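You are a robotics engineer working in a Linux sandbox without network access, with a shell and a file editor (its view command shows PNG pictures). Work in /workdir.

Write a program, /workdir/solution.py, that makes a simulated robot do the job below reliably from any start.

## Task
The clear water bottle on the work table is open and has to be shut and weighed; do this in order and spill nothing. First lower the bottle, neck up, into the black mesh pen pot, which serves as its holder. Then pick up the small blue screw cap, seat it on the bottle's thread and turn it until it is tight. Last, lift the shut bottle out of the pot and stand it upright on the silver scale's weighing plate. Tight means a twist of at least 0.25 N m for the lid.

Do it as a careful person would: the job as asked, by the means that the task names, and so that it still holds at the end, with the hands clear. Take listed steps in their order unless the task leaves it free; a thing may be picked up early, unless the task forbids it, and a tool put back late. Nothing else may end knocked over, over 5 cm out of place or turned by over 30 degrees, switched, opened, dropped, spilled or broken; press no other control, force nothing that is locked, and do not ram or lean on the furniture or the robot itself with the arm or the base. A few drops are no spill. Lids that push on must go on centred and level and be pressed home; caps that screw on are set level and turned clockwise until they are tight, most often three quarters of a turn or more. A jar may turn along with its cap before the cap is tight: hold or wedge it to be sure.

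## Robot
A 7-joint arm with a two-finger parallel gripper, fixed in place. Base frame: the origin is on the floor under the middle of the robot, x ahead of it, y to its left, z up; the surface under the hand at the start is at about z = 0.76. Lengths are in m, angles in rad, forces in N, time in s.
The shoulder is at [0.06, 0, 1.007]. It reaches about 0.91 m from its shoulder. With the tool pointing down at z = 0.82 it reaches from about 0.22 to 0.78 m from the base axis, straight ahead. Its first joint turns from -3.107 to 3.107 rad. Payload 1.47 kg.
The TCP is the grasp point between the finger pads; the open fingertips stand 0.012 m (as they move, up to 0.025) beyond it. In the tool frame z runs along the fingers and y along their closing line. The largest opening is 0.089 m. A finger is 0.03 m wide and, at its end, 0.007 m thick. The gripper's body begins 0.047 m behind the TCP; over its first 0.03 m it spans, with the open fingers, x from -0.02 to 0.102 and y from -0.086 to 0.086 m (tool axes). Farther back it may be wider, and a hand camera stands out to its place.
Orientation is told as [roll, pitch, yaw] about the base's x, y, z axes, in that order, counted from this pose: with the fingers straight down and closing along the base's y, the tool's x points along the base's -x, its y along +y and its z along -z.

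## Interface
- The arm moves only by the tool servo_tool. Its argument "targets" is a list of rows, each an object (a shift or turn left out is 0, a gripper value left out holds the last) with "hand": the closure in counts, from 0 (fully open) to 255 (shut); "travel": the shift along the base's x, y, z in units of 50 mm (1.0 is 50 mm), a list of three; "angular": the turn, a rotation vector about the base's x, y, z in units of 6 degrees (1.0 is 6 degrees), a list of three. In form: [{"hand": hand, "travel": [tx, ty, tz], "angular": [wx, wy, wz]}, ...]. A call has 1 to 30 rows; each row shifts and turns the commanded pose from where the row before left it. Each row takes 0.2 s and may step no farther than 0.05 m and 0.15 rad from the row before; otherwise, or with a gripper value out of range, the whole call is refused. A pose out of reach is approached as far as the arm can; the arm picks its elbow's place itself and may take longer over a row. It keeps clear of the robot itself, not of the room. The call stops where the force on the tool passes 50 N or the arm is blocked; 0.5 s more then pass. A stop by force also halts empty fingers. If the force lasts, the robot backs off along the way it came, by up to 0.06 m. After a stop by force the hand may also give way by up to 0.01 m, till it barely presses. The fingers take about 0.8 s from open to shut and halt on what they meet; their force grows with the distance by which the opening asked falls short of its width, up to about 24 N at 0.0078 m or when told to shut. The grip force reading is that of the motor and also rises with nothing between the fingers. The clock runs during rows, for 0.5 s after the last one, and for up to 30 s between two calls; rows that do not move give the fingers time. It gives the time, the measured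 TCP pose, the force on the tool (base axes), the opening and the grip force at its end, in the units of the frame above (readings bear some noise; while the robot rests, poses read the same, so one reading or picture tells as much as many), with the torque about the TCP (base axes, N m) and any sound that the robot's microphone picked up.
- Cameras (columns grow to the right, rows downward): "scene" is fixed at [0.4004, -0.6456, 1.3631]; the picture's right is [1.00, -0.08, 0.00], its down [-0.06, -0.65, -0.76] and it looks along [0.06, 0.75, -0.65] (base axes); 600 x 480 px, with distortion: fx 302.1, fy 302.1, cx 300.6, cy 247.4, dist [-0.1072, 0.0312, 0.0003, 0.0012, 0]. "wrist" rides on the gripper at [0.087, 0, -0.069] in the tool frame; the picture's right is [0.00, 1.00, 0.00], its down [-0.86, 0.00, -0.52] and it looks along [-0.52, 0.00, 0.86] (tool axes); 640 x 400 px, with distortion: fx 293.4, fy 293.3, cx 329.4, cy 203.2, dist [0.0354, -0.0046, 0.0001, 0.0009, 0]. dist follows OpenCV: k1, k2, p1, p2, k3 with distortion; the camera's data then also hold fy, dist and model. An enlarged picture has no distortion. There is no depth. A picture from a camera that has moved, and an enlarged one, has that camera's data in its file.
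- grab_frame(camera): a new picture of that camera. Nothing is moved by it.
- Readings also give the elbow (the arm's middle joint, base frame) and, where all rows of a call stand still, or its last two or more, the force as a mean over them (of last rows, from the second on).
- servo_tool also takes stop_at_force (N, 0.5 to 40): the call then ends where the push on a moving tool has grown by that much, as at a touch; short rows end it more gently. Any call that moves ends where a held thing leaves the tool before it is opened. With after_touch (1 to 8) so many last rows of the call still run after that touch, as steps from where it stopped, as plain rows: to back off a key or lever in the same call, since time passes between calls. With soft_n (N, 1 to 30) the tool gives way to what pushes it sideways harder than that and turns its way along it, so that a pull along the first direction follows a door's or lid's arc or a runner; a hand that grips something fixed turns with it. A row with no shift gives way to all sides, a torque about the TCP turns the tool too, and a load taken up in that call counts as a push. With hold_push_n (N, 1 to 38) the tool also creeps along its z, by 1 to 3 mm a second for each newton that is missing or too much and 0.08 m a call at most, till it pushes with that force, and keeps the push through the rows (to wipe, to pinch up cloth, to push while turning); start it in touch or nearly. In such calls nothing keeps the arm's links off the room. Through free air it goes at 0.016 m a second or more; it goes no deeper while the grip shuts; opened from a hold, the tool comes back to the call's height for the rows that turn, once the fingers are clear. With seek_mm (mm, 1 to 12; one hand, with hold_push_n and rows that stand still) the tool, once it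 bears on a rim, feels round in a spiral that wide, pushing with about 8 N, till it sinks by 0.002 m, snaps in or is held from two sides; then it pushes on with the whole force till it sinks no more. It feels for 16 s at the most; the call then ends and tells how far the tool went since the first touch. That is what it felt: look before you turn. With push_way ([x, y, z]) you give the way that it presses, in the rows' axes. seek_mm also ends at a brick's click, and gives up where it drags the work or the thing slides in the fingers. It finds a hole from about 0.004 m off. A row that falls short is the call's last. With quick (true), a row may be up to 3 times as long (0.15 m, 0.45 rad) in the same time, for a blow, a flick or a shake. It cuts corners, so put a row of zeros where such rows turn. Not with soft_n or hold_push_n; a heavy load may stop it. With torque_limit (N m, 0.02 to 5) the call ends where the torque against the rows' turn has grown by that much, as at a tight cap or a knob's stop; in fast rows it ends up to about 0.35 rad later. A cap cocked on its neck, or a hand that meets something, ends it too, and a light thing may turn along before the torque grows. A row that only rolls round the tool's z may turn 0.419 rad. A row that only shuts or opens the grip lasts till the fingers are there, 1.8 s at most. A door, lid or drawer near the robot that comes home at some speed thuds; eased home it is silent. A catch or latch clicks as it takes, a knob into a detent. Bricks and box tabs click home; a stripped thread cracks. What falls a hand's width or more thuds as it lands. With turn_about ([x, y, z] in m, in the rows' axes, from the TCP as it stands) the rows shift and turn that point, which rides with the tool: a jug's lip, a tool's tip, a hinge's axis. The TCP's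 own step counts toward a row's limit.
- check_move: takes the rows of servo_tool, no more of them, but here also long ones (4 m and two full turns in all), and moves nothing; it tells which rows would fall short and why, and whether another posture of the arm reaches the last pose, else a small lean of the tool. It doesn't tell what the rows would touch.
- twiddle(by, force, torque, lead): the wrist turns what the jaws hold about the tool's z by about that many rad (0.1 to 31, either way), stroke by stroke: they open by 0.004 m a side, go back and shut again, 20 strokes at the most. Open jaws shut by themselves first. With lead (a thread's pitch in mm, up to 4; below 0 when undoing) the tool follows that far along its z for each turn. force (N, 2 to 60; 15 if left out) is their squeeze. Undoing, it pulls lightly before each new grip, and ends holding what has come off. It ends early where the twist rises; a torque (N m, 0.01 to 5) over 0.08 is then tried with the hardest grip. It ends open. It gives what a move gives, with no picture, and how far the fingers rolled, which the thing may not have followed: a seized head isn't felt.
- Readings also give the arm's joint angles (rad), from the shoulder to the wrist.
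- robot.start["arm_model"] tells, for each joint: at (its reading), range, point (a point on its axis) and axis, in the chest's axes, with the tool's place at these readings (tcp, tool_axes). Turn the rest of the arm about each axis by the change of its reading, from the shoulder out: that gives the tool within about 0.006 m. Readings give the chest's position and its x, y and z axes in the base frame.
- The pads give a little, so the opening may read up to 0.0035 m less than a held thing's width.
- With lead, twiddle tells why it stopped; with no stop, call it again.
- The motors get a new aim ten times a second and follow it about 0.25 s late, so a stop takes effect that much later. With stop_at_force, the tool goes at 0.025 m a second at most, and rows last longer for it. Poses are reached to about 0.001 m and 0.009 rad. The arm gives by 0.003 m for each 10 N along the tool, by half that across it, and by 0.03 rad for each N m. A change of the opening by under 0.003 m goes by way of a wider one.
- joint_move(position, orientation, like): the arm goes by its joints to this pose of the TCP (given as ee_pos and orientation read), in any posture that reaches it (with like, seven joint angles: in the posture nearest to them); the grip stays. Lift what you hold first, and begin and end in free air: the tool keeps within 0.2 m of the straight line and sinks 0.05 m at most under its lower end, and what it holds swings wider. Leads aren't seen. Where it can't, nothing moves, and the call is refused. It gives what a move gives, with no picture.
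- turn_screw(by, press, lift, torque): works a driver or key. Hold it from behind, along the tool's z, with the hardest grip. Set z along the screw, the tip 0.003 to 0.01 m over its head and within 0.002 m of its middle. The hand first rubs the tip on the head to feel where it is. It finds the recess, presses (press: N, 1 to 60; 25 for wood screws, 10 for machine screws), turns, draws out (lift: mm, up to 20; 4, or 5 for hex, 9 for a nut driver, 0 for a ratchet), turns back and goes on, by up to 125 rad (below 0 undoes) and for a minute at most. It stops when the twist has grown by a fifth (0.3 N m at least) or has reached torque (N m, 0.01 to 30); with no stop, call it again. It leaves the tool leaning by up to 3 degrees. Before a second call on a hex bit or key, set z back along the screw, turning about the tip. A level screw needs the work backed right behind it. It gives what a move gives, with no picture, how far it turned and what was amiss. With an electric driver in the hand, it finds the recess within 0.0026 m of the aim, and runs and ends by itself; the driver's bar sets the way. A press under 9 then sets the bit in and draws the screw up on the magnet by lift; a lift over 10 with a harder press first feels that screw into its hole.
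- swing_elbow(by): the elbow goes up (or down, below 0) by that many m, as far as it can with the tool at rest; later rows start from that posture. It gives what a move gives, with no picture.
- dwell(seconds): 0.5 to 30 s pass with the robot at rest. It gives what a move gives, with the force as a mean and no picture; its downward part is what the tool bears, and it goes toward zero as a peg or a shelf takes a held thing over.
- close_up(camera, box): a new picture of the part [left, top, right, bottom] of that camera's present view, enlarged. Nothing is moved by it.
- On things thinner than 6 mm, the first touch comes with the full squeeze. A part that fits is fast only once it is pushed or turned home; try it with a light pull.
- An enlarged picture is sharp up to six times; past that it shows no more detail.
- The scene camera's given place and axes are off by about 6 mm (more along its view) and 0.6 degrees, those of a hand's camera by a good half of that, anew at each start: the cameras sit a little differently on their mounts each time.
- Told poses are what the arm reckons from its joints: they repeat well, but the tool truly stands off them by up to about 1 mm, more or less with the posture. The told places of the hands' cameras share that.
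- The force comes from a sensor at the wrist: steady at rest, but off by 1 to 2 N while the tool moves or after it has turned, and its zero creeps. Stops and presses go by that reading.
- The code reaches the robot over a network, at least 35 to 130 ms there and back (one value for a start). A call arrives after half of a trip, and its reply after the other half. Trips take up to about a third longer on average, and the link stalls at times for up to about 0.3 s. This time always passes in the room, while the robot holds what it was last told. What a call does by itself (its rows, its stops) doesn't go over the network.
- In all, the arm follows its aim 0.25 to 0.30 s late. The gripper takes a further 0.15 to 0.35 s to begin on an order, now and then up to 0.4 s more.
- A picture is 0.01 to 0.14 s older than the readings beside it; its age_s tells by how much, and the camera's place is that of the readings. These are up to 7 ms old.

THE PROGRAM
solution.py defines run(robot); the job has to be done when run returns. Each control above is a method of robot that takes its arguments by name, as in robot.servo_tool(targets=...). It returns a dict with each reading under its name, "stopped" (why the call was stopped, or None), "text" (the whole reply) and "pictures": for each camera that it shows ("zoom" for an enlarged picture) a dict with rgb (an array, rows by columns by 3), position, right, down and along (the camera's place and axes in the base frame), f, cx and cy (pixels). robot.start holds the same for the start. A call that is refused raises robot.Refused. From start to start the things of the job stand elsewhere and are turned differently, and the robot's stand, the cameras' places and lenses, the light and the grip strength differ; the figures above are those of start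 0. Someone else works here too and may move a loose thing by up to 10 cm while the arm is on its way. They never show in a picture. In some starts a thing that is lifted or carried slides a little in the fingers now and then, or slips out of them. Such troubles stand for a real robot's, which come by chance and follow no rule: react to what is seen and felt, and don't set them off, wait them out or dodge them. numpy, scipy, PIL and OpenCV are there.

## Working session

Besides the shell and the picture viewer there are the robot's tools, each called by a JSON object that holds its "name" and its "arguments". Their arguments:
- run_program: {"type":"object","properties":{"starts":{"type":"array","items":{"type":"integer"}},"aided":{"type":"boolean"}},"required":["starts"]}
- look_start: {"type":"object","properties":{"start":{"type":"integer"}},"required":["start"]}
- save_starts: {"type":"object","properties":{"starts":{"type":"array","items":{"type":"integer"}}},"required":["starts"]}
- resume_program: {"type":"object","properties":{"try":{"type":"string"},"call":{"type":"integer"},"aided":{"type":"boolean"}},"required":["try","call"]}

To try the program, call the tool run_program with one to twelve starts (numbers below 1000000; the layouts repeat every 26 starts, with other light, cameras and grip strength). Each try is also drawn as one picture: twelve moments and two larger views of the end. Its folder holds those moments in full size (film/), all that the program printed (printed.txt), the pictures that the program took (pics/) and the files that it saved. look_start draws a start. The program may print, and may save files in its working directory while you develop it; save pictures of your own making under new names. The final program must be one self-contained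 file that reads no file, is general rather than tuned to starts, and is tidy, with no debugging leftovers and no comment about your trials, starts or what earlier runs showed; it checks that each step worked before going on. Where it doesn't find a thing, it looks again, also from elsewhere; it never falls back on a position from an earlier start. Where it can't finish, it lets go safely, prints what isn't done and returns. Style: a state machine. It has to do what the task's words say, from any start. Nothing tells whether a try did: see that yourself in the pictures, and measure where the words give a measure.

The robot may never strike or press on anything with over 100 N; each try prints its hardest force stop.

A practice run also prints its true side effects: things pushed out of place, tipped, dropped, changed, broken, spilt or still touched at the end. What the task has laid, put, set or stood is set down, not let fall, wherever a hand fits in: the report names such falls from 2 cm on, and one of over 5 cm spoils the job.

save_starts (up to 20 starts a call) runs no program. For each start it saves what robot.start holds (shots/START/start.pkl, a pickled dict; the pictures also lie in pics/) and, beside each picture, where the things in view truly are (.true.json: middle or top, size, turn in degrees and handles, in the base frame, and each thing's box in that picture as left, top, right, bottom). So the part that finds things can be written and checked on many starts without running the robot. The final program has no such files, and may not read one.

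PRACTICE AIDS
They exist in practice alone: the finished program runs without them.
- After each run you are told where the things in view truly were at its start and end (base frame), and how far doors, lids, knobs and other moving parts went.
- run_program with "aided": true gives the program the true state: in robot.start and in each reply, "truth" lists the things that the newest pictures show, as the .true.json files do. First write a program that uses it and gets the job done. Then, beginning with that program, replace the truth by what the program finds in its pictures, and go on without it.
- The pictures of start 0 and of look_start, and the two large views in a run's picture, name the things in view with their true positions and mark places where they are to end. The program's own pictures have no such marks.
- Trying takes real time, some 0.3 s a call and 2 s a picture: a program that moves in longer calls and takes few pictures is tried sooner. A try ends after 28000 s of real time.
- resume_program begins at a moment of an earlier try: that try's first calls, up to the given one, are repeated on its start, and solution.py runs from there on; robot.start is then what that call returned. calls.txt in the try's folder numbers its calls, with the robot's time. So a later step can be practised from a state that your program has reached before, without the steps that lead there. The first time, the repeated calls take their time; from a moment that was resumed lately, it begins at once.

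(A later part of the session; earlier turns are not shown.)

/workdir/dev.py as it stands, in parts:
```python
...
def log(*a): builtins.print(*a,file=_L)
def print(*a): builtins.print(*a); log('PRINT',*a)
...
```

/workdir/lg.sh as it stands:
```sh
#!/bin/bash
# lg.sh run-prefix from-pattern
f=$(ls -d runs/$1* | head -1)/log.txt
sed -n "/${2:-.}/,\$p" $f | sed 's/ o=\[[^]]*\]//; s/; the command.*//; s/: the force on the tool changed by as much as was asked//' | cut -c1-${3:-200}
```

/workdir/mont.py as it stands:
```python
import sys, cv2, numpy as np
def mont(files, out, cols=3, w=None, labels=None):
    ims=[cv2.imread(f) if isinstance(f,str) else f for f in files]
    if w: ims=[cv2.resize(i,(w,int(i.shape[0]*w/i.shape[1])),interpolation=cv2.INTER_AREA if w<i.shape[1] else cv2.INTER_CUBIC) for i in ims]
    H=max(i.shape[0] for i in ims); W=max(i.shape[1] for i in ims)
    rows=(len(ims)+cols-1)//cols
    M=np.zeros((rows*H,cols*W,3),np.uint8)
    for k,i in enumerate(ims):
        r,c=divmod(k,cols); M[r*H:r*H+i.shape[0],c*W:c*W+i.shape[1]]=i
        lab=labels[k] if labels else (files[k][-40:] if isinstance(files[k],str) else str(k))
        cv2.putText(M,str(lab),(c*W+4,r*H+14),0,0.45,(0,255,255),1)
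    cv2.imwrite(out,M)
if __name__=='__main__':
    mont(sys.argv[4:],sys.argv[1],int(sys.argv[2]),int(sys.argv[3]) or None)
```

View /workdir/runs/028_start82/film.png

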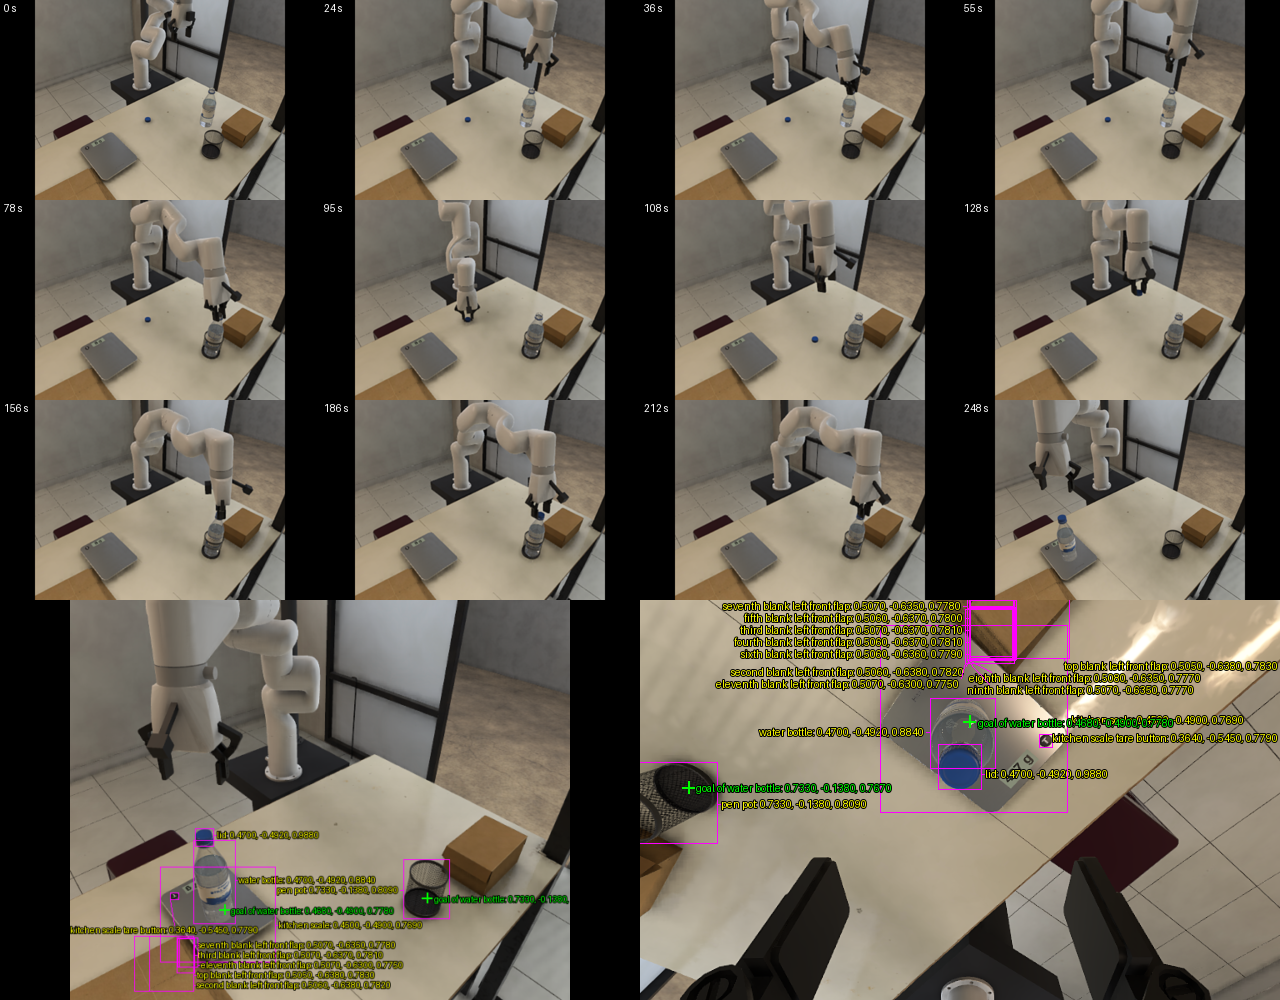

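```bash
cd /workdir && cat > summ.py <<'E'
import sys,glob,re,numpy as np
def wrap(a): return (a+180)%360-180
for R in sorted(sum([glob.glob(f'runs/{p}*') for p in sys.argv[1:]],[]),key=lambda r:(r.split('_')[0],int(r.split('start')[1]))):
    try: L=open(R+'/log.txt').read().split('\n')
    except Exception: continue
    T={};first={};st='';states=[];rel={};pr=[];fmax=0;t=0;tot=None;last=None;moves=[];low={}
    for l in L:
        if l.startswith('STATE'):
            st=l.split()[1]; states.append(st)
            if st=='take_shut_bottle' and 'tight' not in rel and tot is not None: rel['tight']=tot
            if st=='tighten' and 'run' not in rel and tot is not None: rel['run']=tot
            if st=='take_cap': tot=last=None
        elif l.startswith('PRINT'): pr.append(re.sub(r'; the comm.*|stopped in row \d+: ','',l[6:]))
        elif 'TRUE' in l:
            for n,p,y,ti in re.findall(r'(bottle|en pot|lid|le pan) (\[[^]]*\]) y(\S+) t(\S+)',l):
                p=np.array(eval(p)); 
                if n in T and n in('en pot','le pan') and np.linalg.norm(p-T[n][0])>0.012: moves.append(f'{n[-3:]} moved {np.linalg.norm(p-T[n][0])*1000:.0f} in {st}')
                if n in T and n in('bottle','lid') and np.linalg.norm((p-T[n][0])[:2])>0.012 and abs(p[2]-T[n][0][2])<0.002 and p[2]<(0.868 if n=='bottle' else 0.77): moves.append(f'{n} moved {np.linalg.norm(p-T[n][0])*1000:.0f} in {st}')
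                T[n]=(p,float(y),ti); first.setdefault(n,T[n])
            if st in('seat_cap','run_down','tighten','recover','take_shut_bottle') and 'lid' in T and np.linalg.norm(T['lid'][0][:2]-T['bottle'][0][:2])<0.005 and 0.97<T['lid'][0][2]<0.99:
                r=T['lid'][1]-T['bottle'][1]
                if tot is None: tot=0
                else: tot+=(last-r+60)%360-60
                last=r
        m=re.search(r' t=(\d+) .*F=\[([^]]*)\]',l)
        if m: t=int(m[1]); fmax=max(fmax,np.linalg.norm([float(x) for x in m[2].split()]))
    s=int(R.split('start')[1]); out=f'{R[5:8]} {s:6d} L{s%26:2d} t={t} F={fmax:.0f}'
    if 'bottle' in T and 'le pan' in T and 'en pot' in T:
        out+=f" turn {rel.get('run',0):.0f}+{rel.get('tight',0)-rel.get('run',0):.0f} pot {np.linalg.norm(T['en pot'][0]-first['en pot'][0])*1000:.0f}mm {wrap(T['en pot'][1]-first['en pot'][1]):.0f}° pan {np.round((T['bottle'][0]-T['le pan'][0])*1000).astype(int)} t{T['bottle'][2]}"
    n={k:states.count(k) for k in set(states) if states.count(k)>1 and k not in('survey','recover')}
    seats=sum(1 for l in L if 'held cap seen' in l)-states.count('take_cap')
    print(out,f'seats {seats}',n or '',*moves,'|',' / '.join(p[:70] for p in pr if not p.startswith('Done')),'' if pr and pr[-1].startswith('Done') else 'FAILED')
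E
python summ.py 028
```

```text
028     78 L 0 t=188 F=26 turn 248+12 pot 4mm -6° pan [ -7   3 106] t0 seats 1  |  
028     82 L 4 t=247 F=28 turn 247+12 pot 1mm -3° pan [  2  -2 106] t0 seats 1 {'take_cap': 2, 'take_bottle': 2, 'seat_cap': 2} | take_bottle: the held thing left the tool / seat_cap: the held thing left the tool 
028     85 L 7 t=190 F=27 turn 244+16 pot 1mm -1° pan [  6   4 106] t0 seats 1  |  
```

{"name": "run_program", "arguments": {"starts": [79,80,81,83,84,86,87,88,89,90,91,92], "aided": true}}

```text
start 79: the program ran to its end; ended at 205 s after 144 calls; force stops 0; side effects: water/cap is still touched; picture: runs/029_start79/film.png
truly, at the start (base frame, m): water bottle middle [0.355, 0.449, 0.866], turned 13.0 degrees; pen pot middle [0.61, 0.304, 0.809], turned -59.0 degrees; kitchen scale pan top [0.583, 0.046, 0.778], turned -45.0 degrees; kraft box lid lip middle [0.349, 0.604, 0.824], turned to 79.0 degrees (shut 90.0, open 0.0)
truly, at the end (base frame, m): water bottle middle [0.595, 0.203, 1.117], turned -33.0 degrees; pen pot middle [0.611, 0.306, 0.809], turned -61.0 degrees; kitchen scale pan top [0.583, 0.046, 0.778], turned -45.0 degrees; lid middle [0.594, 0.203, 1.221], turned 99.0 degrees
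truly, parts that move: kraft box lid lip turns from 90 (shut) to 0 (open) degrees: 79 at the start, 79 to 79 on the way, 79 at the end; kraft box right lip tab turns from 90 (shut) to 0 (open) degrees: 90 at the start, 90 to 90 on the way, 90 at the end; kraft box right lid flap turns from 90 (shut) to 0 (open) degrees: 77 at the start, 77 to 77 on the way, 77 at the end; kraft box lid turns from 90 (shut) to 0 (open) degrees: 90.6 at the start, 90.6 to 90.6 on the way, 90.6 at the end; kraft box front wall turns from 90 (shut) to 0 (open) degrees: 90.5 at the start, 90.5 to 90.5 on the way, 90.5 at the end; kraft box right side wall turns from 90 (shut) to 0 (open) degrees: 90 at the start, 90 to 90 on the way, 90 at the end; kraft box left lid flap turns from 90 (shut) to 0 (open) degrees: 77 at the start, 77 to 77 on the way, 77 at the end; kraft box left lip tab turns from 90 (shut) to 0 (open) degrees: 90 at the start, 90 to 90 on the way, 90 at the end
onto_scale: the scale is not where it was
recover: a pose is out of reach
recover: a pose is out of reach
recover: a pose is out of reach
recover: a pose is out of reach
recover: a pose is out of reach
recover: a pose is out of reach
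recover: a pose is out of reach
recover: a pose is out of reach
recover: a pose is out of reach
recover: a pose is out of reach
recover: a pose is out of reach
recover: a pose is out of reach
recover: a pose is out of reach
recover: a pose is out of reach
recover: a pose is out of reach
recover: a pose is out of reach
recover: a pose is out of reach
recover: a pose is out of reach
could not get clear: a pose is out of reach
Not done: the bottle is not on the scale.

start 80: the program ran to its end; ended at 206 s after 146 calls; force stops 0; side effects: water/cap is still touched; picture: runs/029_start80/film.png
truly, at the start (base frame, m): water bottle middle [0.06, 0.589, 0.866], turned -143.0 degrees; pen pot middle [0.283, 0.556, 0.809], turned -124.0 degrees; kitchen scale pan top [0.38, 0.378, 0.778], turned 0.0 degrees; kitchen scale tare button middle [0.435, 0.274, 0.779], slid to -0.0 (shut 0.0, open 0.002); kitchen scale middle [0.38, 0.36, 0.769], turned 0.0 degrees
truly, at the end (base frame, m): water bottle middle [0.329, 0.464, 1.118], turned 171.0 degrees; pen pot middle [0.283, 0.558, 0.809], turned -126.0 degrees; kitchen scale pan top [0.38, 0.378, 0.778], turned 0.0 degrees; lid middle [0.328, 0.462, 1.221], turned 132.0 degrees
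truly, parts that move: kitchen scale tare button slides from 0 (shut) to 2 (open) mm: -0 at the start, -0 to -0 on the way, -0 at the end; kraft box right lid flap turns from 90 (shut) to 0 (open) degrees: 77 at the start, 77 to 77 on the way, 77 at the end; kraft box right lip tab turns from 90 (shut) to 0 (open) degrees: 90 at the start, 90 to 90 on the way, 90 at the end; kraft box right side wall turns from 90 (shut) to 0 (open) degrees: 90 at the start, 90 to 90 on the way, 90 at the end; kraft box lid turns from 90 (shut) to 0 (open) degrees: 90.6 at the start, 90.6 to 90.6 on the way, 90.6 at the end; kraft box lid lip turns from 90 (shut) to 0 (open) degrees: 79 at the start, 79 to 79 on the way, 79 at the end; kraft box front wall turns from 90 (shut) to 0 (open) degrees: 90.5 at the start, 90.5 to 90.5 on the way, 90.5 at the end; kraft box left lid flap turns from 90 (shut) to 0 (open) degrees: 77 at the start, 77 to 77 on the way, 77 at the end
onto_scale: the scale is not where it was
recover: a pose is out of reach
recover: a pose is out of reach
recover: a pose is out of reach
recover: a pose is out of reach
recover: a pose is out of reach
recover: a pose is out of reach
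recover: a pose is out of reach
recover: a pose is out of reach
recover: a pose is out of reach
recover: a pose is out of reach
recover: a pose is out of reach
recover: a pose is out of reach
recover: a pose is out of reach
recover: a pose is out of reach
recover: a pose is out of reach
recover: a pose is out of reach
recover: a pose is out of reach
recover: a pose is out of reach
could not get clear: a pose is out of reach
Not done: the bottle is not on the scale.

start 81: the program ran to its end; ended at 192 s after 128 calls; force stops 0; side effects: none; picture: runs/029_start81/film.png
truly, at the start (base frame, m): water bottle middle [0.584, 0.061, 0.866], turned -135.0 degrees; pen pot middle [0.607, -0.176, 0.809], turned -100.0 degrees; kraft box lid lip middle [0.697, 0.18, 0.824], turned to 79.0 degrees (shut 90.0, open 0.0); kraft box front wall middle [0.703, 0.18, 0.801], turned to 90.5 degrees (shut 90.0, open 0.0); lid middle [0.38, -0.1, 0.766], turned -90.0 degrees; kraft box lid middle [0.759, 0.18, 0.843], turned to 90.6 degrees (shut 90.0, open 0.0)
truly, at the end (base frame, m): water bottle middle [0.469, -0.377, 0.884], turned 161.0 degrees; pen pot middle [0.608, -0.176, 0.809], turned -102.0 degrees; lid middle [0.469, -0.377, 0.988], turned 34.0 degrees; kitchen scale middle [0.45, -0.38, 0.769], turned -90.0 degrees; kitchen scale tare button middle [0.364, -0.435, 0.779], slid to -0.0 (shut 0.0, open 0.002); top blank left front flap middle [0.556, -0.638, 0.783], turned to -0.0 degrees (shut 90.0, open 0.0); eleventh blank left front flap middle [0.557, -0.63, 0.775], turned to -0.0 degrees (shut 90.0, open 0.0); nineteenth blank left front flap middle [0.557, -0.623, 0.769], turned to -0.0 degrees (shut 90.0, open 0.0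); twenty-sixth blank left front flap middle [0.556, -0.616, 0.763], turned to 0.0 degrees (shut 90.0, open 0.0); twenty-ninth blank left front flap middle [0.548, -0.617, 0.761], turned to 0.0 degrees (shut 90.0, open 0.0)
truly, parts that move: kraft box lid lip turns from 90 (shut) to 0 (open) degrees: 79 at the start, 79 to 79 on the way, 79 at the end; kraft box front wall turns from 90 (shut) to 0 (open) degrees: 90.5 at the start, 90.5 to 90.5 on the way, 90.5 at the end; kraft box lid turns from 90 (shut) to 0 (open) degrees: 90.6 at the start, 90.6 to 90.6 on the way, 90.6 at the end; kraft box right lip tab turns from 90 (shut) to 0 (open) degrees: 90 at the start, 90 to 90 on the way, 90 at the end; kraft box right lid flap turns from 90 (shut) to 0 (open) degrees: 77 at the start, 77 to 77 on the way, 77 at the end; kraft box right side wall turns from 90 (shut) to 0 (open) degrees: 90 at the start, 90 to 90 on the way, 90 at the end; kraft box left lid flap turns from 90 (shut) to 0 (open) degrees: 77 at the start, 77 to 77 on the way, 77 at the end; kraft box left side wall turns from 90 (shut) to 0 (open) degrees: 90 at the start, 90 to 90 on the way, 90 at the end
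Done: the bottle is shut tight and stands on the scale.

start 83: the program ran to its end; ended at 218 s after 148 calls; force stops 0; side effects: none; picture: runs/029_start83/film.png
truly, at the start (base frame, m): water bottle middle [0.025, 0.626, 0.866], turned 108.0 degrees; pen pot middle [0.094, 0.74, 0.809], turned 76.0 degrees; kitchen scale pan top [0.454, 0.518, 0.778], turned 0.0 degrees; kitchen scale tare button middle [0.509, 0.414, 0.779], slid to -0.0 (shut 0.0, open 0.002)
truly, at the end (base frame, m): water bottle middle [0.458, 0.519, 0.884], turned 33.0 degrees; pen pot middle [0.094, 0.742, 0.809], turned 73.0 degrees; lid middle [0.458, 0.519, 0.988], turned 77.0 degrees; kitchen scale middle [0.454, 0.5, 0.769], turned 0.0 degrees; kitchen scale tare button middle [0.509, 0.414, 0.779], slid to -0.0 (shut 0.0, open 0.002); top blank left front flap middle [0.638, 0.556, 0.783], turned to -0.0 degrees (shut 90.0, open 0.0); second blank left front flap middle [0.638, 0.556, 0.782], turned to -0.0 degrees (shut 90.0, open 0.0); third blank left front flap middle [0.637, 0.557, 0.781], turned to -0.0 degrees (shut 90.0, open 0.0); fourth blank left front flap middle [0.637, 0.556, 0.781], turned to -0.0 degrees (shut 90.0, open 0.0); fifth blank left front flap middle [0.636, 0.557, 0.78], turned to -0.0 degrees (shut 90.0, open 0.0); sixth blank left front flap middle [0.636, 0.556, 0.779], turned to -0.0 degrees (shut 90.0, open 0.0); seventh blank left front flap middle [0.635, 0.558, 0.778], turned to -0.0 degrees (shut 90.0, open 0.0); eleventh blank left front flap middle [0.63, 0.557, 0.775], turned to -0.0 degrees (shut 90.0, open 0.0); eighth blank left front flap middle [0.635, 0.558, 0.777], turned to -0.0 degrees (shut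 90.0, open 0.0); twelfth blank left front flap middle [0.63, 0.557, 0.774], turned to -0.0 degrees (shut 90.0, open 0.0); ninth blank left front flap middle [0.634, 0.557, 0.777], turned to -0.0 degrees (shut 90.0, open 0.0)
truly, parts that move: kitchen scale tare button slides from 0 (shut) to 2 (open) mm: -0 at the start, -0 to -0 on the way, -0 at the end; kraft box right lip tab turns from 90 (shut) to 0 (open) degrees: 90 at the start, 90 to 90 on the way, 90 at the end; kraft box lid lip turns from 90 (shut) to 0 (open) degrees: 79 at the start, 79 to 79 on the way, 79 at the end; kraft box right lid flap turns from 90 (shut) to 0 (open) degrees: 77 at the start, 77 to 77 on the way, 77 at the end; kraft box lid turns from 90 (shut) to 0 (open) degrees: 90.6 at the start, 90.6 to 90.6 on the way, 90.6 at the end; kraft box front wall turns from 90 (shut) to 0 (open) degrees: 90.5 at the start, 90.5 to 90.5 on the way, 90.5 at the end; kraft box right side wall turns from 90 (shut) to 0 (open) degrees: 90 at the start, 90 to 90 on the way, 90 at the end; kraft box left lid flap turns from 90 (shut) to 0 (open) degrees: 77 at the start, 77 to 77 on the way, 77 at the end
Done: the bottle is shut tight and stands on the scale.

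start 84: the program ran to its end; ended at 186 s after 123 calls; force stops 0; side effects: none; picture: runs/029_start84/film.png
truly, at the start (base frame, m): water bottle middle [0.171, 0.519, 0.866], turned -112.0 degrees; pen pot middle [-0.001, 0.528, 0.809], turned -147.0 degrees; kitchen scale pan top [0.38, 0.413, 0.778], turned 0.0 degrees; kitchen scale tare button middle [0.435, 0.309, 0.779], slid to -0.0 (shut 0.0, open 0.002); kitchen scale middle [0.38, 0.395, 0.769], turned 0.0 degrees; lid middle [0.1, 0.325, 0.766], turned 0.0 degrees
truly, at the end (base frame, m): water bottle middle [0.379, 0.413, 0.884], turned -145.0 degrees; pen pot middle [0.0, 0.529, 0.809], turned -150.0 degrees; lid middle [0.379, 0.413, 0.988], turned 136.0 degrees; kitchen scale middle [0.38, 0.395, 0.769], turned 0.0 degrees; kitchen scale tare button middle [0.435, 0.309, 0.779], slid to -0.0 (shut 0.0, open 0.002); top blank left front flap middle [0.638, 0.556, 0.783], turned to -0.0 degrees (shut 90.0, open 0.0); second blank left front flap middle [0.638, 0.556, 0.782], turned to -0.0 degrees (shut 90.0, open 0.0); third blank left front flap middle [0.637, 0.557, 0.781], turned to -0.0 degrees (shut 90.0, open 0.0); fourth blank left front flap middle [0.637, 0.556, 0.781], turned to -0.0 degrees (shut 90.0, open 0.0); fifth blank left front flap middle [0.636, 0.557, 0.78], turned to -0.0 degrees (shut 90.0, open 0.0); eleventh blank left front flap middle [0.63, 0.557, 0.775], turned to -0.0 degrees (shut 90.0, open 0.0); sixth blank left front flap middle [0.636, 0.556, 0.779], turned to -0.0 degrees (shut 90.0, open 0.0); twelfth blank left front flap middle [0.63, 0.557, 0.774], turned to -0.0 degrees (shut 90.0, open 0.0); twenty-ninth blank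 left front flap middle [0.617, 0.548, 0.761], turned to 0.0 degrees (shut 90.0, open 0.0); nineteenth blank left front flap middle [0.623, 0.557, 0.769], turned to -0.0 degrees (shut 90.0, open 0.0); seventh blank left front flap middle [0.635, 0.558, 0.778], turned to -0.0 degrees (shut 90.0, open 0.0)
truly, parts that move: kitchen scale tare button slides from 0 (shut) to 2 (open) mm: -0 at the start, -0 to -0 on the way, -0 at the end; kraft box right lid flap turns from 90 (shut) to 0 (open) degrees: 77 at the start, 77 to 77 on the way, 77 at the end; kraft box right side wall turns from 90 (shut) to 0 (open) degrees: 90 at the start, 90 to 90 on the way, 90 at the end; kraft box right lip tab turns from 90 (shut) to 0 (open) degrees: 90 at the start, 90 to 90 on the way, 90 at the end; kraft box right front flap turns from 90 (shut) to 0 (open) degrees: 90 at the start, 90 to 90 on the way, 90 at the end; kraft box lid lip turns from 90 (shut) to 0 (open) degrees: 79 at the start, 79 to 79 on the way, 79 at the end; kraft box lid turns from 90 (shut) to 0 (open) degrees: 90.6 at the start, 90.6 to 90.6 on the way, 90.6 at the end; kraft box front wall turns from 90 (shut) to 0 (open) degrees: 90.5 at the start, 90.5 to 90.5 on the way, 90.5 at the end
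Done: the bottle is shut tight and stands on the scale.

start 86: the program ran to its end; ended at 192 s after 130 calls; force stops 0; side effects: none; picture: runs/029_start86/film.png
truly, at the start (base frame, m): water bottle middle [0.564, 0.067, 0.866], turned 104.0 degrees; pen pot middle [0.552, -0.117, 0.809], turned -69.0 degrees; kitchen scale pan top [0.389, -0.38, 0.778], turned -90.0 degrees
truly, at the end (base frame, m): water bottle middle [0.388, -0.387, 0.884], turned 20.0 degrees; pen pot middle [0.552, -0.12, 0.809], turned -72.0 degrees; lid middle [0.388, -0.387, 0.988], turned 23.0 degrees; kitchen scale middle [0.371, -0.38, 0.769], turned -90.0 degrees; kitchen scale tare button middle [0.285, -0.435, 0.779], slid to -0.0 (shut 0.0, open 0.002); top blank left front flap middle [0.505, -0.638, 0.783], turned to -0.0 degrees (shut 90.0, open 0.0); eleventh blank left front flap middle [0.507, -0.63, 0.775], turned to -0.0 degrees (shut 90.0, open 0.0); nineteenth blank left front flap middle [0.507, -0.623, 0.769], turned to -0.0 degrees (shut 90.0, open 0.0); twenty-sixth blank left front flap middle [0.506, -0.616, 0.763], turned to 0.0 degrees (shut 90.0, open 0.0); twenty-ninth blank left front flap middle [0.497, -0.617, 0.761], turned to 0.0 degrees (shut 90.0, open 0.0); fifteenth blank left front flap middle [0.508, -0.628, 0.772], turned to -0.0 degrees (shut 90.0, open 0.0); twenty-second blank left front flap middle [0.508, -0.62, 0.767], turned to -0.0 degrees (shut 90.0, open 0.0)
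truly, parts that move: kraft box right lip tab turns from 90 (shut) to 0 (open) degrees: 90 at the start, 90 to 90 on the way, 90 at the end; kraft box right lid flap turns from 90 (shut) to 0 (open) degrees: 77 at the start, 77 to 77 on the way, 77 at the end; kraft box lid lip turns from 90 (shut) to 0 (open) degrees: 79 at the start, 79 to 79 on the way, 79 at the end; kraft box lid turns from 90 (shut) to 0 (open) degrees: 90.6 at the start, 90.6 to 90.6 on the way, 90.6 at the end; kraft box right side wall turns from 90 (shut) to 0 (open) degrees: 90 at the start, 90 to 90 on the way, 90 at the end; kraft box front wall turns from 90 (shut) to 0 (open) degrees: 90.5 at the start, 90.5 to 90.5 on the way, 90.5 at the end; kraft box left lid flap turns from 90 (shut) to 0 (open) degrees: 77 at the start, 77 to 77 on the way, 77 at the end; kraft box left lip tab turns from 90 (shut) to 0 (open) degrees: 90 at the start, 90 to 90 on the way, 90 at the end
Done: the bottle is shut tight and stands on the scale.

start 87: the program ran to its end; ended at 187 s after 129 calls; force stops 0; side effects: none; picture: runs/029_start87/film.png
truly, at the start (base frame, m): water bottle middle [0.035, 0.609, 0.866], turned 89.0 degrees; pen pot middle [0.132, 0.582, 0.809], turned 88.0 degrees; kitchen scale pan top [0.38, 0.384, 0.778], turned 0.0 degrees; kraft box lid lip middle [-0.18, 0.613, 0.824], turned to 79.0 degrees (shut 90.0, open 0.0); kraft box right lip tab middle [-0.093, 0.629, 0.821], turned to 90.0 degrees (shut 90.0, open 0.0); kraft box front wall middle [-0.18, 0.619, 0.801], turned to 90.5 degrees (shut 90.0, open 0.0); kraft box lid middle [-0.18, 0.675, 0.843], turned to 90.6 degrees (shut 90.0, open 0.0); kraft box right lid flap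 middle [-0.088, 0.675, 0.827], turned to 77.0 degrees (shut 90.0, open 0.0); kraft box right side wall middle [-0.094, 0.676, 0.801], turned to 90.0 degrees (shut 90.0, open 0.0); lid middle [0.1, 0.296, 0.766], turned 0.0 degrees
truly, at the end (base frame, m): water bottle middle [0.377, 0.383, 0.884], turned 24.0 degrees; pen pot middle [0.132, 0.583, 0.809], turned 86.0 degrees; lid middle [0.377, 0.383, 0.988], turned 117.0 degrees; kitchen scale middle [0.38, 0.366, 0.769], turned 0.0 degrees; kitchen scale tare button middle [0.435, 0.28, 0.779], slid to -0.0 (shut 0.0, open 0.002)
truly, parts that move: kraft box lid lip turns from 90 (shut) to 0 (open) degrees: 79 at the start, 79 to 79 on the way, 79 at the end; kraft box right lip tab turns from 90 (shut) to 0 (open) degrees: 90 at the start, 90 to 90 on the way, 90 at the end; kraft box front wall turns from 90 (shut) to 0 (open) degrees: 90.5 at the start, 90.5 to 90.5 on the way, 90.5 at the end; kraft box lid turns from 90 (shut) to 0 (open) degrees: 90.6 at the start, 90.6 to 90.6 on the way, 90.6 at the end; kraft box right lid flap turns from 90 (shut) to 0 (open) degrees: 77 at the start, 77 to 77 on the way, 77 at the end; kraft box right side wall turns from 90 (shut) to 0 (open) degrees: 90 at the start, 90 to 90 on the way, 90 at the end; kraft box left lid flap turns from 90 (shut) to 0 (open) degrees: 77 at the start, 77 to 77 on the way, 77 at the end; kraft box right front flap turns from 90 (shut) to 0 (open) degrees: 90 at the start, 90 to 90 on the way, 90 at the end
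Done: the bottle is shut tight and stands on the scale.

start 88: the program ran to its end; ended at 182 s after 126 calls; force stops 0; side effects: none; picture: runs/029_start88/film.png
truly, at the start (base frame, m): water bottle middle [0.546, 0.063, 0.866], turned -173.0 degrees; pen pot middle [0.56, -0.213, 0.809], turned -55.0 degrees; kitchen scale pan top [0.468, -0.465, 0.778], turned -90.0 degrees; kitchen scale tare button middle [0.364, -0.52, 0.779], slid to -0.0 (shut 0.0, open 0.002); kitchen scale middle [0.45, -0.465, 0.769], turned -90.0 degrees
truly, at the end (base frame, m): water bottle middle [0.467, -0.468, 0.884], turned 116.0 degrees; pen pot middle [0.561, -0.213, 0.809], turned -57.0 degrees; kitchen scale pan top [0.468, -0.465, 0.778], turned -90.0 degrees; lid middle [0.467, -0.468, 0.988], turned 44.0 degrees; kitchen scale middle [0.45, -0.465, 0.769], turned -90.0 degrees; kitchen scale tare button middle [0.364, -0.52, 0.779], slid to -0.0 (shut 0.0, open 0.002); top blank left front flap middle [0.505, -0.638, 0.783], turned to -0.0 degrees (shut 90.0, open 0.0); third blank left front flap middle [0.507, -0.637, 0.781], turned to -0.0 degrees (shut 90.0, open 0.0); seventh blank left front flap middle [0.507, -0.635, 0.778], turned to -0.0 degrees (shut 90.0, open 0.0); eleventh blank left front flap middle [0.507, -0.63, 0.775], turned to -0.0 degrees (shut 90.0, open 0.0); ninth blank left front flap middle [0.507, -0.635, 0.777], turned to -0.0 degrees (shut 90.0, open 0.0); fourteenth blank left front flap middle [0.507, -0.629, 0.773], turned to -0.0 degrees (shut 90.0, open 0.0); fifteenth blank left front flap middle [0.508, -0.628, 0.772], turned to -0.0 degrees (shut 90.0, open 0.0); nineteenth blank left front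 flap middle [0.507, -0.623, 0.769], turned to -0.0 degrees (shut 90.0, open 0.0); twentieth blank left front flap middle [0.507, -0.623, 0.768], turned to -0.0 degrees (shut 90.0, open 0.0); seventeenth blank left front flap middle [0.507, -0.627, 0.77], turned to -0.0 degrees (shut 90.0, open 0.0)
truly, parts that move: kitchen scale tare button slides from 0 (shut) to 2 (open) mm: -0 at the start, -0 to -0 on the way, -0 at the end; kraft box lid lip turns from 90 (shut) to 0 (open) degrees: 79 at the start, 79 to 79 on the way, 79 at the end; kraft box lid turns from 90 (shut) to 0 (open) degrees: 90.6 at the start, 90.6 to 90.6 on the way, 90.6 at the end; kraft box front wall turns from 90 (shut) to 0 (open) degrees: 90.5 at the start, 90.5 to 90.5 on the way, 90.5 at the end; kraft box right lid flap turns from 90 (shut) to 0 (open) degrees: 77 at the start, 77 to 77 on the way, 77 at the end; kraft box left lid flap turns from 90 (shut) to 0 (open) degrees: 77 at the start, 77 to 77 on the way, 77 at the end; kraft box right side wall turns from 90 (shut) to 0 (open) degrees: 90 at the start, 90 to 90 on the way, 90 at the end; kraft box right lip tab turns from 90 (shut) to 0 (open) degrees: 90 at the start, 90 to 90 on the way, 90 at the end
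Done: the bottle is shut tight and stands on the scale.

start 89: the program ran to its end; ended at 210 s after 148 calls; force stops 0; side effects: none; picture: runs/029_start89/film.png
truly, at the start (base frame, m): water bottle middle [0.034, 0.519, 0.866], turned 160.0 degrees; pen pot middle [0.156, 0.546, 0.809], turned 40.0 degrees; kitchen scale pan top [0.38, 0.474, 0.778], turned 0.0 degrees; kitchen scale tare button middle [0.435, 0.37, 0.779], slid to -0.0 (shut 0.0, open 0.002)
truly, at the end (base frame, m): water bottle middle [0.379, 0.475, 0.884], turned 114.0 degrees; pen pot middle [0.156, 0.547, 0.809], turned 38.0 degrees; lid middle [0.379, 0.475, 0.988], turned 106.0 degrees; kitchen scale middle [0.38, 0.456, 0.769], turned 0.0 degrees; kitchen scale tare button middle [0.435, 0.37, 0.779], slid to -0.0 (shut 0.0, open 0.002); top blank left front flap middle [0.638, 0.556, 0.783], turned to -0.0 degrees (shut 90.0, open 0.0); third blank left front flap middle [0.637, 0.557, 0.781], turned to -0.0 degrees (shut 90.0, open 0.0); eleventh blank left front flap middle [0.63, 0.557, 0.775], turned to -0.0 degrees (shut 90.0, open 0.0); seventh blank left front flap middle [0.635, 0.558, 0.778], turned to -0.0 degrees (shut 90.0, open 0.0); nineteenth blank left front flap middle [0.623, 0.557, 0.769], turned to -0.0 degrees (shut 90.0, open 0.0); twenty-sixth blank left front flap middle [0.616, 0.556, 0.763], turned to 0.0 degrees (shut 90.0, open 0.0); fifteenth blank left front flap middle [0.628, 0.558, 0.772], turned to -0.0 degrees (shut 90.0, open 0.0); twenty-second blank left front flap middle [0.62, 0.558, 0.767], turned to -0.0 degrees (shut 90.0, open 0.0); twenty-ninth blank left front flap middle [0.617, 0.548, 0.761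], turned to 0.0 degrees (shut 90.0, open 0.0)
truly, parts that move: kitchen scale tare button slides from 0 (shut) to 2 (open) mm: -0 at the start, -0 to -0 on the way, -0 at the end; kraft box right lip tab turns from 90 (shut) to 0 (open) degrees: 90 at the start, 90 to 90 on the way, 90 at the end; kraft box right lid flap turns from 90 (shut) to 0 (open) degrees: 77 at the start, 77 to 77 on the way, 77 at the end; kraft box lid lip turns from 90 (shut) to 0 (open) degrees: 79 at the start, 79 to 79 on the way, 79 at the end; kraft box right side wall turns from 90 (shut) to 0 (open) degrees: 90 at the start, 90 to 90 on the way, 90 at the end; kraft box front wall turns from 90 (shut) to 0 (open) degrees: 90.5 at the start, 90.5 to 90.5 on the way, 90.5 at the end; kraft box lid turns from 90 (shut) to 0 (open) degrees: 90.6 at the start, 90.6 to 90.6 on the way, 90.6 at the end; kraft box right front flap turns from 90 (shut) to 0 (open) degrees: 90 at the start, 90 to 90 on the way, 90 at the end
take_cap: stopped in row 11: the held thing left the tool; the commanded pose is now the measured one
Done: the bottle is shut tight and stands on the scale.

start 90: the program ran to its end; ended at 209 s after 142 calls; force stops 0; side effects: none; picture: runs/029_start90/film.png
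truly, at the start (base frame, m): water bottle middle [0.472, -0.037, 0.866], turned 69.0 degrees; pen pot middle [0.505, -0.288, 0.809], turned -82.0 degrees; kitchen scale pan top [0.327, -0.38, 0.778], turned -90.0 degrees; kraft box right lip tab middle [0.572, 0.092, 0.821], turned to 90.0 degrees (shut 90.0, open 0.0); lid middle [0.239, -0.1, 0.766], turned -90.0 degrees; kraft box right lid flap middle [0.618, 0.087, 0.827], turned to 77.0 degrees (shut 90.0, open 0.0); kraft box lid lip middle [0.556, 0.18, 0.824], turned to 79.0 degrees (shut 90.0, open 0.0); kraft box right side wall middle [0.619, 0.094, 0.801], turned to 90.0 degrees (shut 90.0, open 0.0); kraft box lid middle [0.618, 0.18, 0.843], turned to 90.6 degrees (shut 90.0, open 0.0); kraft box front wall middle [0.562, 0.18, 0.801], turned to 90.5 degrees (shut 90.0, open 0.0)
truly, at the end (base frame, m): water bottle middle [0.33, -0.381, 0.884], turned 10.0 degrees; pen pot middle [0.503, -0.288, 0.809], turned -84.0 degrees; lid middle [0.33, -0.381, 0.988], turned 161.0 degrees; kitchen scale middle [0.309, -0.38, 0.769], turned -90.0 degrees; kitchen scale tare button middle [0.223, -0.435, 0.779], slid to -0.0 (shut 0.0, open 0.002)
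truly, parts that move: kraft box right lip tab turns from 90 (shut) to 0 (open) degrees: 90 at the start, 90 to 90 on the way, 90 at the end; kraft box right lid flap turns from 90 (shut) to 0 (open) degrees: 77 at the start, 77 to 77 on the way, 77 at the end; kraft box lid lip turns from 90 (shut) to 0 (open) degrees: 79 at the start, 79 to 79 on the way, 79 at the end; kraft box right side wall turns from 90 (shut) to 0 (open) degrees: 90 at the start, 90 to 90 on the way, 90 at the end; kraft box lid turns from 90 (shut) to 0 (open) degrees: 90.6 at the start, 90.6 to 90.6 on the way, 90.6 at the end; kraft box front wall turns from 90 (shut) to 0 (open) degrees: 90.5 at the start, 90.5 to 90.5 on the way, 90.5 at the end; kraft box left lip tab turns from 90 (shut) to 0 (open) degrees: 90 at the start, 90 to 90 on the way, 90 at the end; kraft box left lid flap turns from 90 (shut) to 0 (open) degrees: 77 at the start, 77 to 77 on the way, 77 at the end
Done: the bottle is shut tight and stands on the scale.

start 91: the program ran to its end; ended at 216 s after 148 calls; force stops 0; side effects: none; picture: runs/029_start91/film.png
truly, at the start (base frame, m): water bottle middle [0.178, 0.815, 0.866], turned -21.0 degrees; pen pot middle [0.265, 0.599, 0.809], turned -20.0 degrees; kitchen scale pan top [0.545, 0.568, 0.778], turned 0.0 degrees
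truly, at the end (base frame, m): water bottle middle [0.543, 0.57, 0.884], turned -79.0 degrees; pen pot middle [0.264, 0.598, 0.809], turned -22.0 degrees; lid middle [0.543, 0.57, 0.988], turned 157.0 degrees; kitchen scale middle [0.545, 0.55, 0.769], turned 0.0 degrees; kitchen scale tare button middle [0.6, 0.464, 0.779], slid to -0.0 (shut 0.0, open 0.002); top blank left front flap middle [0.688, 0.606, 0.783], turned to -0.0 degrees (shut 90.0, open 0.0); second blank left front flap middle [0.688, 0.606, 0.782], turned to -0.0 degrees (shut 90.0, open 0.0); third blank left front flap middle [0.687, 0.607, 0.781], turned to -0.0 degrees (shut 90.0, open 0.0); fourth blank left front flap middle [0.687, 0.606, 0.781], turned to -0.0 degrees (shut 90.0, open 0.0); fifth blank left front flap middle [0.686, 0.607, 0.78], turned to -0.0 degrees (shut 90.0, open 0.0); sixth blank left front flap middle [0.686, 0.606, 0.779], turned to -0.0 degrees (shut 90.0, open 0.0); seventh blank left front flap middle [0.685, 0.608, 0.778], turned to -0.0 degrees (shut 90.0, open 0.0); eleventh blank left front flap middle [0.68, 0.607, 0.775], turned to -0.0 degrees (shut 90.0, open 0.0); eighth blank left front flap middle [0.685, 0.608, 0.777], turned to -0.0 degrees (shut 90.0, open 0.0); twelfth blank left front flap middle [0.68, 0.607, 0.774], turned to -0.0 degrees (shut 90.0, open 0.0); ninth blank left front flap middle [0.684, 0.607, 0.777], turned to -0.0 degrees (shut 90.0, open 0.0)
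truly, parts that move: kraft box right lid flap turns from 90 (shut) to 0 (open) degrees: 77 at the start, 77 to 77 on the way, 77 at the end; kraft box lid lip turns from 90 (shut) to 0 (open) degrees: 79 at the start, 79 to 79 on the way, 79 at the end; kraft box right side wall turns from 90 (shut) to 0 (open) degrees: 90 at the start, 90 to 90 on the way, 90 at the end; kraft box lid turns from 90 (shut) to 0 (open) degrees: 90.6 at the start, 90.6 to 90.6 on the way, 90.6 at the end; kraft box front wall turns from 90 (shut) to 0 (open) degrees: 90.5 at the start, 90.5 to 90.5 on the way, 90.5 at the end; kraft box right lip tab turns from 90 (shut) to 0 (open) degrees: 90 at the start, 90 to 90 on the way, 90 at the end; kraft box right front flap turns from 90 (shut) to 0 (open) degrees: 90 at the start, 90 to 90 on the way, 90 at the end; kraft box left lip tab turns from 90 (shut) to 0 (open) degrees: 90 at the start, 90 to 90 on the way, 90 at the end
Done: the bottle is shut tight and stands on the scale.

start 92: the program ran to its end; ended at 211 s after 150 calls; force stops 0; side effects: none; picture: runs/029_start92/film.png
truly, at the start (base frame, m): water bottle middle [-0.007, 0.563, 0.866], turned -97.0 degrees; pen pot middle [0.267, 0.619, 0.809], turned 120.0 degrees; kitchen scale pan top [0.43, 0.386, 0.778], turned 0.0 degrees; kitchen scale middle [0.43, 0.368, 0.769], turned 0.0 degrees; lid middle [0.15, 0.298, 0.766], turned 0.0 degrees
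truly, at the end (base frame, m): water bottle middle [0.433, 0.389, 0.884], turned -161.0 degrees; pen pot middle [0.267, 0.62, 0.809], turned 118.0 degrees; kitchen scale pan top [0.43, 0.386, 0.778], turned 0.0 degrees; lid middle [0.433, 0.389, 0.988], turned 99.0 degrees; kitchen scale middle [0.43, 0.368, 0.769], turned 0.0 degrees; kitchen scale tare button middle [0.485, 0.282, 0.779], slid to -0.0 (shut 0.0, open 0.002)
truly, parts that move: kraft box right lid flap turns from 90 (shut) to 0 (open) degrees: 77 at the start, 77 to 77 on the way, 77 at the end; kraft box lid lip turns from 90 (shut) to 0 (open) degrees: 79 at the start, 79 to 79 on the way, 79 at the end; kraft box lid turns from 90 (shut) to 0 (open) degrees: 90.6 at the start, 90.6 to 90.6 on the way, 90.6 at the end; kraft box right side wall turns from 90 (shut) to 0 (open) degrees: 90 at the start, 90 to 90 on the way, 90 at the end; kraft box front wall turns from 90 (shut) to 0 (open) degrees: 90.5 at the start, 90.5 to 90.5 on the way, 90.5 at the end; kraft box left lid flap turns from 90 (shut) to 0 (open) degrees: 77 at the start, 77 to 77 on the way, 77 at the end; kraft box right lip tab turns from 90 (shut) to 0 (open) degrees: 90 at the start, 90 to 90 on the way, 90 at the end; kraft box right front flap turns from 90 (shut) to 0 (open) degrees: 90 at the start, 90 to 90 on the way, 90 at the end
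seat_cap: stopped in row 3: the held thing left the tool; the commanded pose is now the measured one
Done: the bottle is shut tight and stands on the scale.
```

```bash
cd /workdir; python summ.py 029 | cut -c1-260; ./lg.sh 029_start79 'STATE onto_scale' 175 | sed 's/ T=\[[^]]*\]//' | head -24;  ./lg.sh 029_start80 'STATE onto_scale' 175 | grep spot; grep -h "spot scale" runs/029_start*/log.txt | tail -60 | cut -c16-70 | paste - - - | cut -c1-200; A=($(ls runs/029_start79/pics/*wrist.png | tail -4)); B=($(ls runs/029_start80/pics/*wrist.png | tail -4)); python mont.py v/a2.png 4 450 ${A[@]} ${B[@]}
```

```text
029     79 L 1 t=204 F=26 turn 248+13 pot 2mm -2° pan [ 12 157 339] t1 seats 1  | onto_scale: the scale is not where it was / recover: a pose is out of reach / recover: a pose is out of reach / recover: a pose is out of reach / recover: a pose is out of reach 
029     80 L 2 t=206 F=25 turn 246+13 pot 2mm -2° pan [-51  86 340] t1 seats 1  | onto_scale: the scale is not where it was / recover: a pose is out of reach / recover: a pose is out of reach / recover: a pose is out of reach / recover: a pose is out of reach 
029     81 L 3 t=192 F=26 turn 245+16 pot 1mm -2° pan [  1   3 106] t0 seats 1  |  
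029     83 L 5 t=218 F=26 turn 248+12 pot 2mm -3° pan [  4   1 106] t0 seats 1  |  
029     84 L 6 t=185 F=26 turn 239+19 pot 1mm -3° pan [ -1   0 106] t0 seats 1  |  
029     86 L 8 t=191 F=27 turn 244+16 pot 3mm -3° pan [ -1  -7 106] t0 seats 1  |  
029     87 L 9 t=186 F=27 turn 245+14 pot 1mm -2° pan [ -3  -1 106] t0 seats 1  |  
029     88 L10 t=182 F=27 turn 248+13 pot 1mm -2° pan [ -1  -3 106] t0 seats 1  |  
029     89 L11 t=210 F=27 turn 247+12 pot 1mm -2° pan [ -1   1 106] t0 seats 1 {'take_cap': 2} | take_cap: the held thing left the tool 
029     90 L12 t=209 F=27 turn 245+16 pot 2mm -2° pan [  3  -1 106] t0 seats 1  |  
029     91 L13 t=216 F=24 turn 246+12 pot 1mm -2° pan [ -2   2 106] t0 seats 1  |  
029     92 L14 t=211 F=27 turn 246+15 pot 1mm -2° pan [  3   3 106] t0 seats 1 {'seat_cap': 2, 'take_cap': 2} | seat_cap: the held thing left the tool 
STATE onto_scale
  118 servo n7  t=174 p=[0.4997 0.1962 1.1425] F=[ 0.6  0.2 -4.3] w=0.0308 g=27.4
      TRUE bottle [0.502, 0.197, 1.037] y-30.0 t0 ; lid [0.502, 0.197, 1.141] y102.0 t0
    spot scale 0.48@[0.663 0.366] 0.48@[0.719 0.212]
  120 servo n13  t=178 p=[ 0.5305 -0.105   1.1423] F=[ 0.8  0.  -4. ] w=0.0308 g=27.6
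      TRUE bottle [0.532, -0.106, 1.037] y-66.0 t1 ; lid [0.533, -0.106, 1.14] y66.0 t1
      TRUE bottle [0.532, -0.107, 1.037] y-66.0 t1
    spot scale 0.91@[0.586 0.045] 0.49@[ 0.198 -0.05 ]
  122 servo n14  t=182 p=[0.4263 0.1644 1.2427] F=[ 0.6  0.1 -4.3] w=0.0308 g=27.8
      TRUE bottle [0.428, 0.164, 1.137] y-30.0 t0 ; lid [0.429, 0.165, 1.241] y103.0 t0
      TRUE bottle [0.429, 0.164, 1.137] y-30.0 t0
    spot scale 0.59@[ 0.672 -0.108] 0.50@[ 0.671 -0.11 ]
  124 servo n11  t=185 p=[ 0.4523 -0.0878  1.2427] F=[ 0.3  0.  -4.4] w=0.0308 g=27.9
      TRUE bottle [0.454, -0.089, 1.137] y-67.0 t0 ; lid [0.454, -0.089, 1.241] y66.0 t0
      TRUE bottle [0.454, -0.089, 1.137] y-66.0 t0 ; lid [0.454, -0.088, 1.241] y66.0 t1
    spot scale 0.89@[0.571 0.048] 0.84@[ 0.302 -0.292]
PRINT onto_scale: the scale is not where it was
STATE recover
  126 servo n22  t=189 p=[0.5896 0.1327 1.241 ] F=[ 0.4  0.  -4.3] w=0.0308 g=27.9 out of reach, approached as far as the arm can: row 14 (row 14: the arm i
      TRUE bottle [0.592, 0.132, 1.135] y-39.0 t0 ; lid [0.592, 0.133, 1.239] y93.0 t0
PRINT recover: a pose is out of reach
STATE recover
  127 servo n8  t=190 p=[0.5903 0.1395 1.24  ] F=[ 0.3  0.  -4.1] w=0.0308 g=27.4 out of reach, approached as far as the arm can: row 1 (row 1: the arm is s
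      TRUE bottle [0.593, 0.139, 1.134] y-39.0 t0 ; lid [0.593, 0.14, 1.238] y93.0 t0
    spot scale 0.60@[0.373 0.367] 0.46@[0.019 0.257]
    spot scale 0.96@[0.379 0.38 ] 0.96@[0.38 0.38]
    spot scale 0.38@[0.546 0.391] 0.37@[0.38  0.407]
    spot scale 0.82@[0.372 0.378] 0.76@[0.381 0.382]
1.55@[0.378 0.416] 0.68@[1.028 1.038]	1.50@[0.384 0.416] 0.51@[-0.278  0.104]	0.35@[-0.177  0.724] 0.34@[-0.423  0.485]
1.47@[0.38  0.414] 0.53@[0.472 0.142]	1.39@[ 0.385 -0.392] 1.37@[ 0.387 -0.394]	0.45@[0.737 0.204] 0.39@[ 0.795 -0.481]
0.49@[ 0.132 -0.525] 0.41@[ 0.135 -0.51 ]	0.59@[ 0.381 -0.191] 0.42@[ 0.381 -0.212]	1.49@[ 0.388 -0.371] 0.39@[0.288 0.004]
0.52@[ 0.527 -0.009] 0.49@[ 0.299 -0.025]	1.10@[ 0.39  -0.392] 1.04@[ 0.386 -0.385]	1.07@[ 0.388 -0.386] 1.00@[ 0.385 -0.377]
1.22@[0.381 0.382] 0.48@[0.587 0.839]	1.64@[0.383 0.38 ] 0.42@[0.192 0.332]	0.38@[0.316 0.373] 0.37@[-0.45   0.696]
0.43@[0.475 0.793] 0.38@[-0.419  0.482]	1.50@[0.367 0.388] 0.35@[0.613 0.385]	0.63@[0.069 0.032] 0.45@[0.384 0.387]
1.03@[0.379 0.384] 0.96@[0.381 0.384]	1.52@[ 0.47 -0.45] 0.41@[ 0.416 -0.041]	1.59@[ 0.47 -0.46] 0.40@[ 0.331 -0.615]
1.50@[ 0.462 -0.468] 0.46@[ 0.328 -0.306]	1.19@[ 0.464 -0.473] 0.55@[ 0.454 -0.415]	0.50@[ 0.686 -0.523] 0.40@[ 0.477 -0.106]
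1.21@[ 0.466 -0.469] 0.58@[ 0.113 -0.696]	1.39@[0.384 0.472] 0.39@[0.729 0.334]	1.42@[0.38  0.476] 0.49@[0.193 0.023]
1.56@[0.389 0.476] 0.37@[0.45  0.649]	1.29@[0.387 0.479] 0.53@[0.03  0.177]	0.63@[0.371 0.462] 0.57@[0.479 0.148]
1.26@[0.379 0.476] 0.70@[0.099 0.134]	1.26@[ 0.338 -0.382] 0.54@[0.121 0.432]	0.63@[ 0.8   -0.798] 0.52@[0.522 0.188]
0.70@[ 0.12  -0.532] 0.66@[0.628 0.237]	0.53@[-0.069 -0.437] 0.39@[0.64  0.432]	0.49@[ 0.327 -0.386] 0.39@[ 0.066 -0.893]
1.27@[ 0.33  -0.373] 0.41@[ 0.792 -0.497]	0.43@[ 0.303 -0.387] 0.43@[ 0.539 -0.354]	1.03@[ 0.331 -0.392] 0.95@[ 0.324 -0.383]
0.97@[ 0.326 -0.382] 0.85@[ 0.04  -0.093]	0.48@[ 0.326 -0.634] 0.46@[ 0.045 -0.01 ]	1.14@[ 0.33  -0.382] 0.57@[ 0.502 -0.421]
1.26@[0.543 0.542] 0.47@[-0.091  1.058]	1.29@[0.539 0.572] 0.26@[0.356 0.503]	1.48@[0.541 0.566] 0.32@[0.366 0.492]
1.52@[0.544 0.566] 0.57@[-0.533  0.098]	1.37@[0.539 0.564] 0.30@[0.692 0.426]	1.45@[0.542 0.562] 0.56@[-0.056  0.329]
1.28@[0.544 0.568] 0.61@[-0.451 -0.048]	0.66@[0.542 0.588] 0.49@[0.2   0.548]	0.82@[0.771 0.401] 0.59@[0.578 0.21 ]
0.53@[0.578 0.182] 0.46@[0.507 0.557]	1.08@[0.543 0.568] 0.47@[0.728 0.183]	0.96@[0.413 0.402] 0.59@[0.593 0.376]
0.53@[0.366 0.382] 0.44@[0.532 0.844]	0.40@[0.369 0.38 ] 0.39@[-0.383  0.686]	0.88@[0.44  0.393] 0.63@[0.435 0.404]
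1.48@[0.422 0.391] 0.37@[0.475 0.376]	0.43@[0.42  0.183] 0.39@[0.084 0.117]	1.09@[0.433 0.387] 0.62@[0.127 0.338]
```

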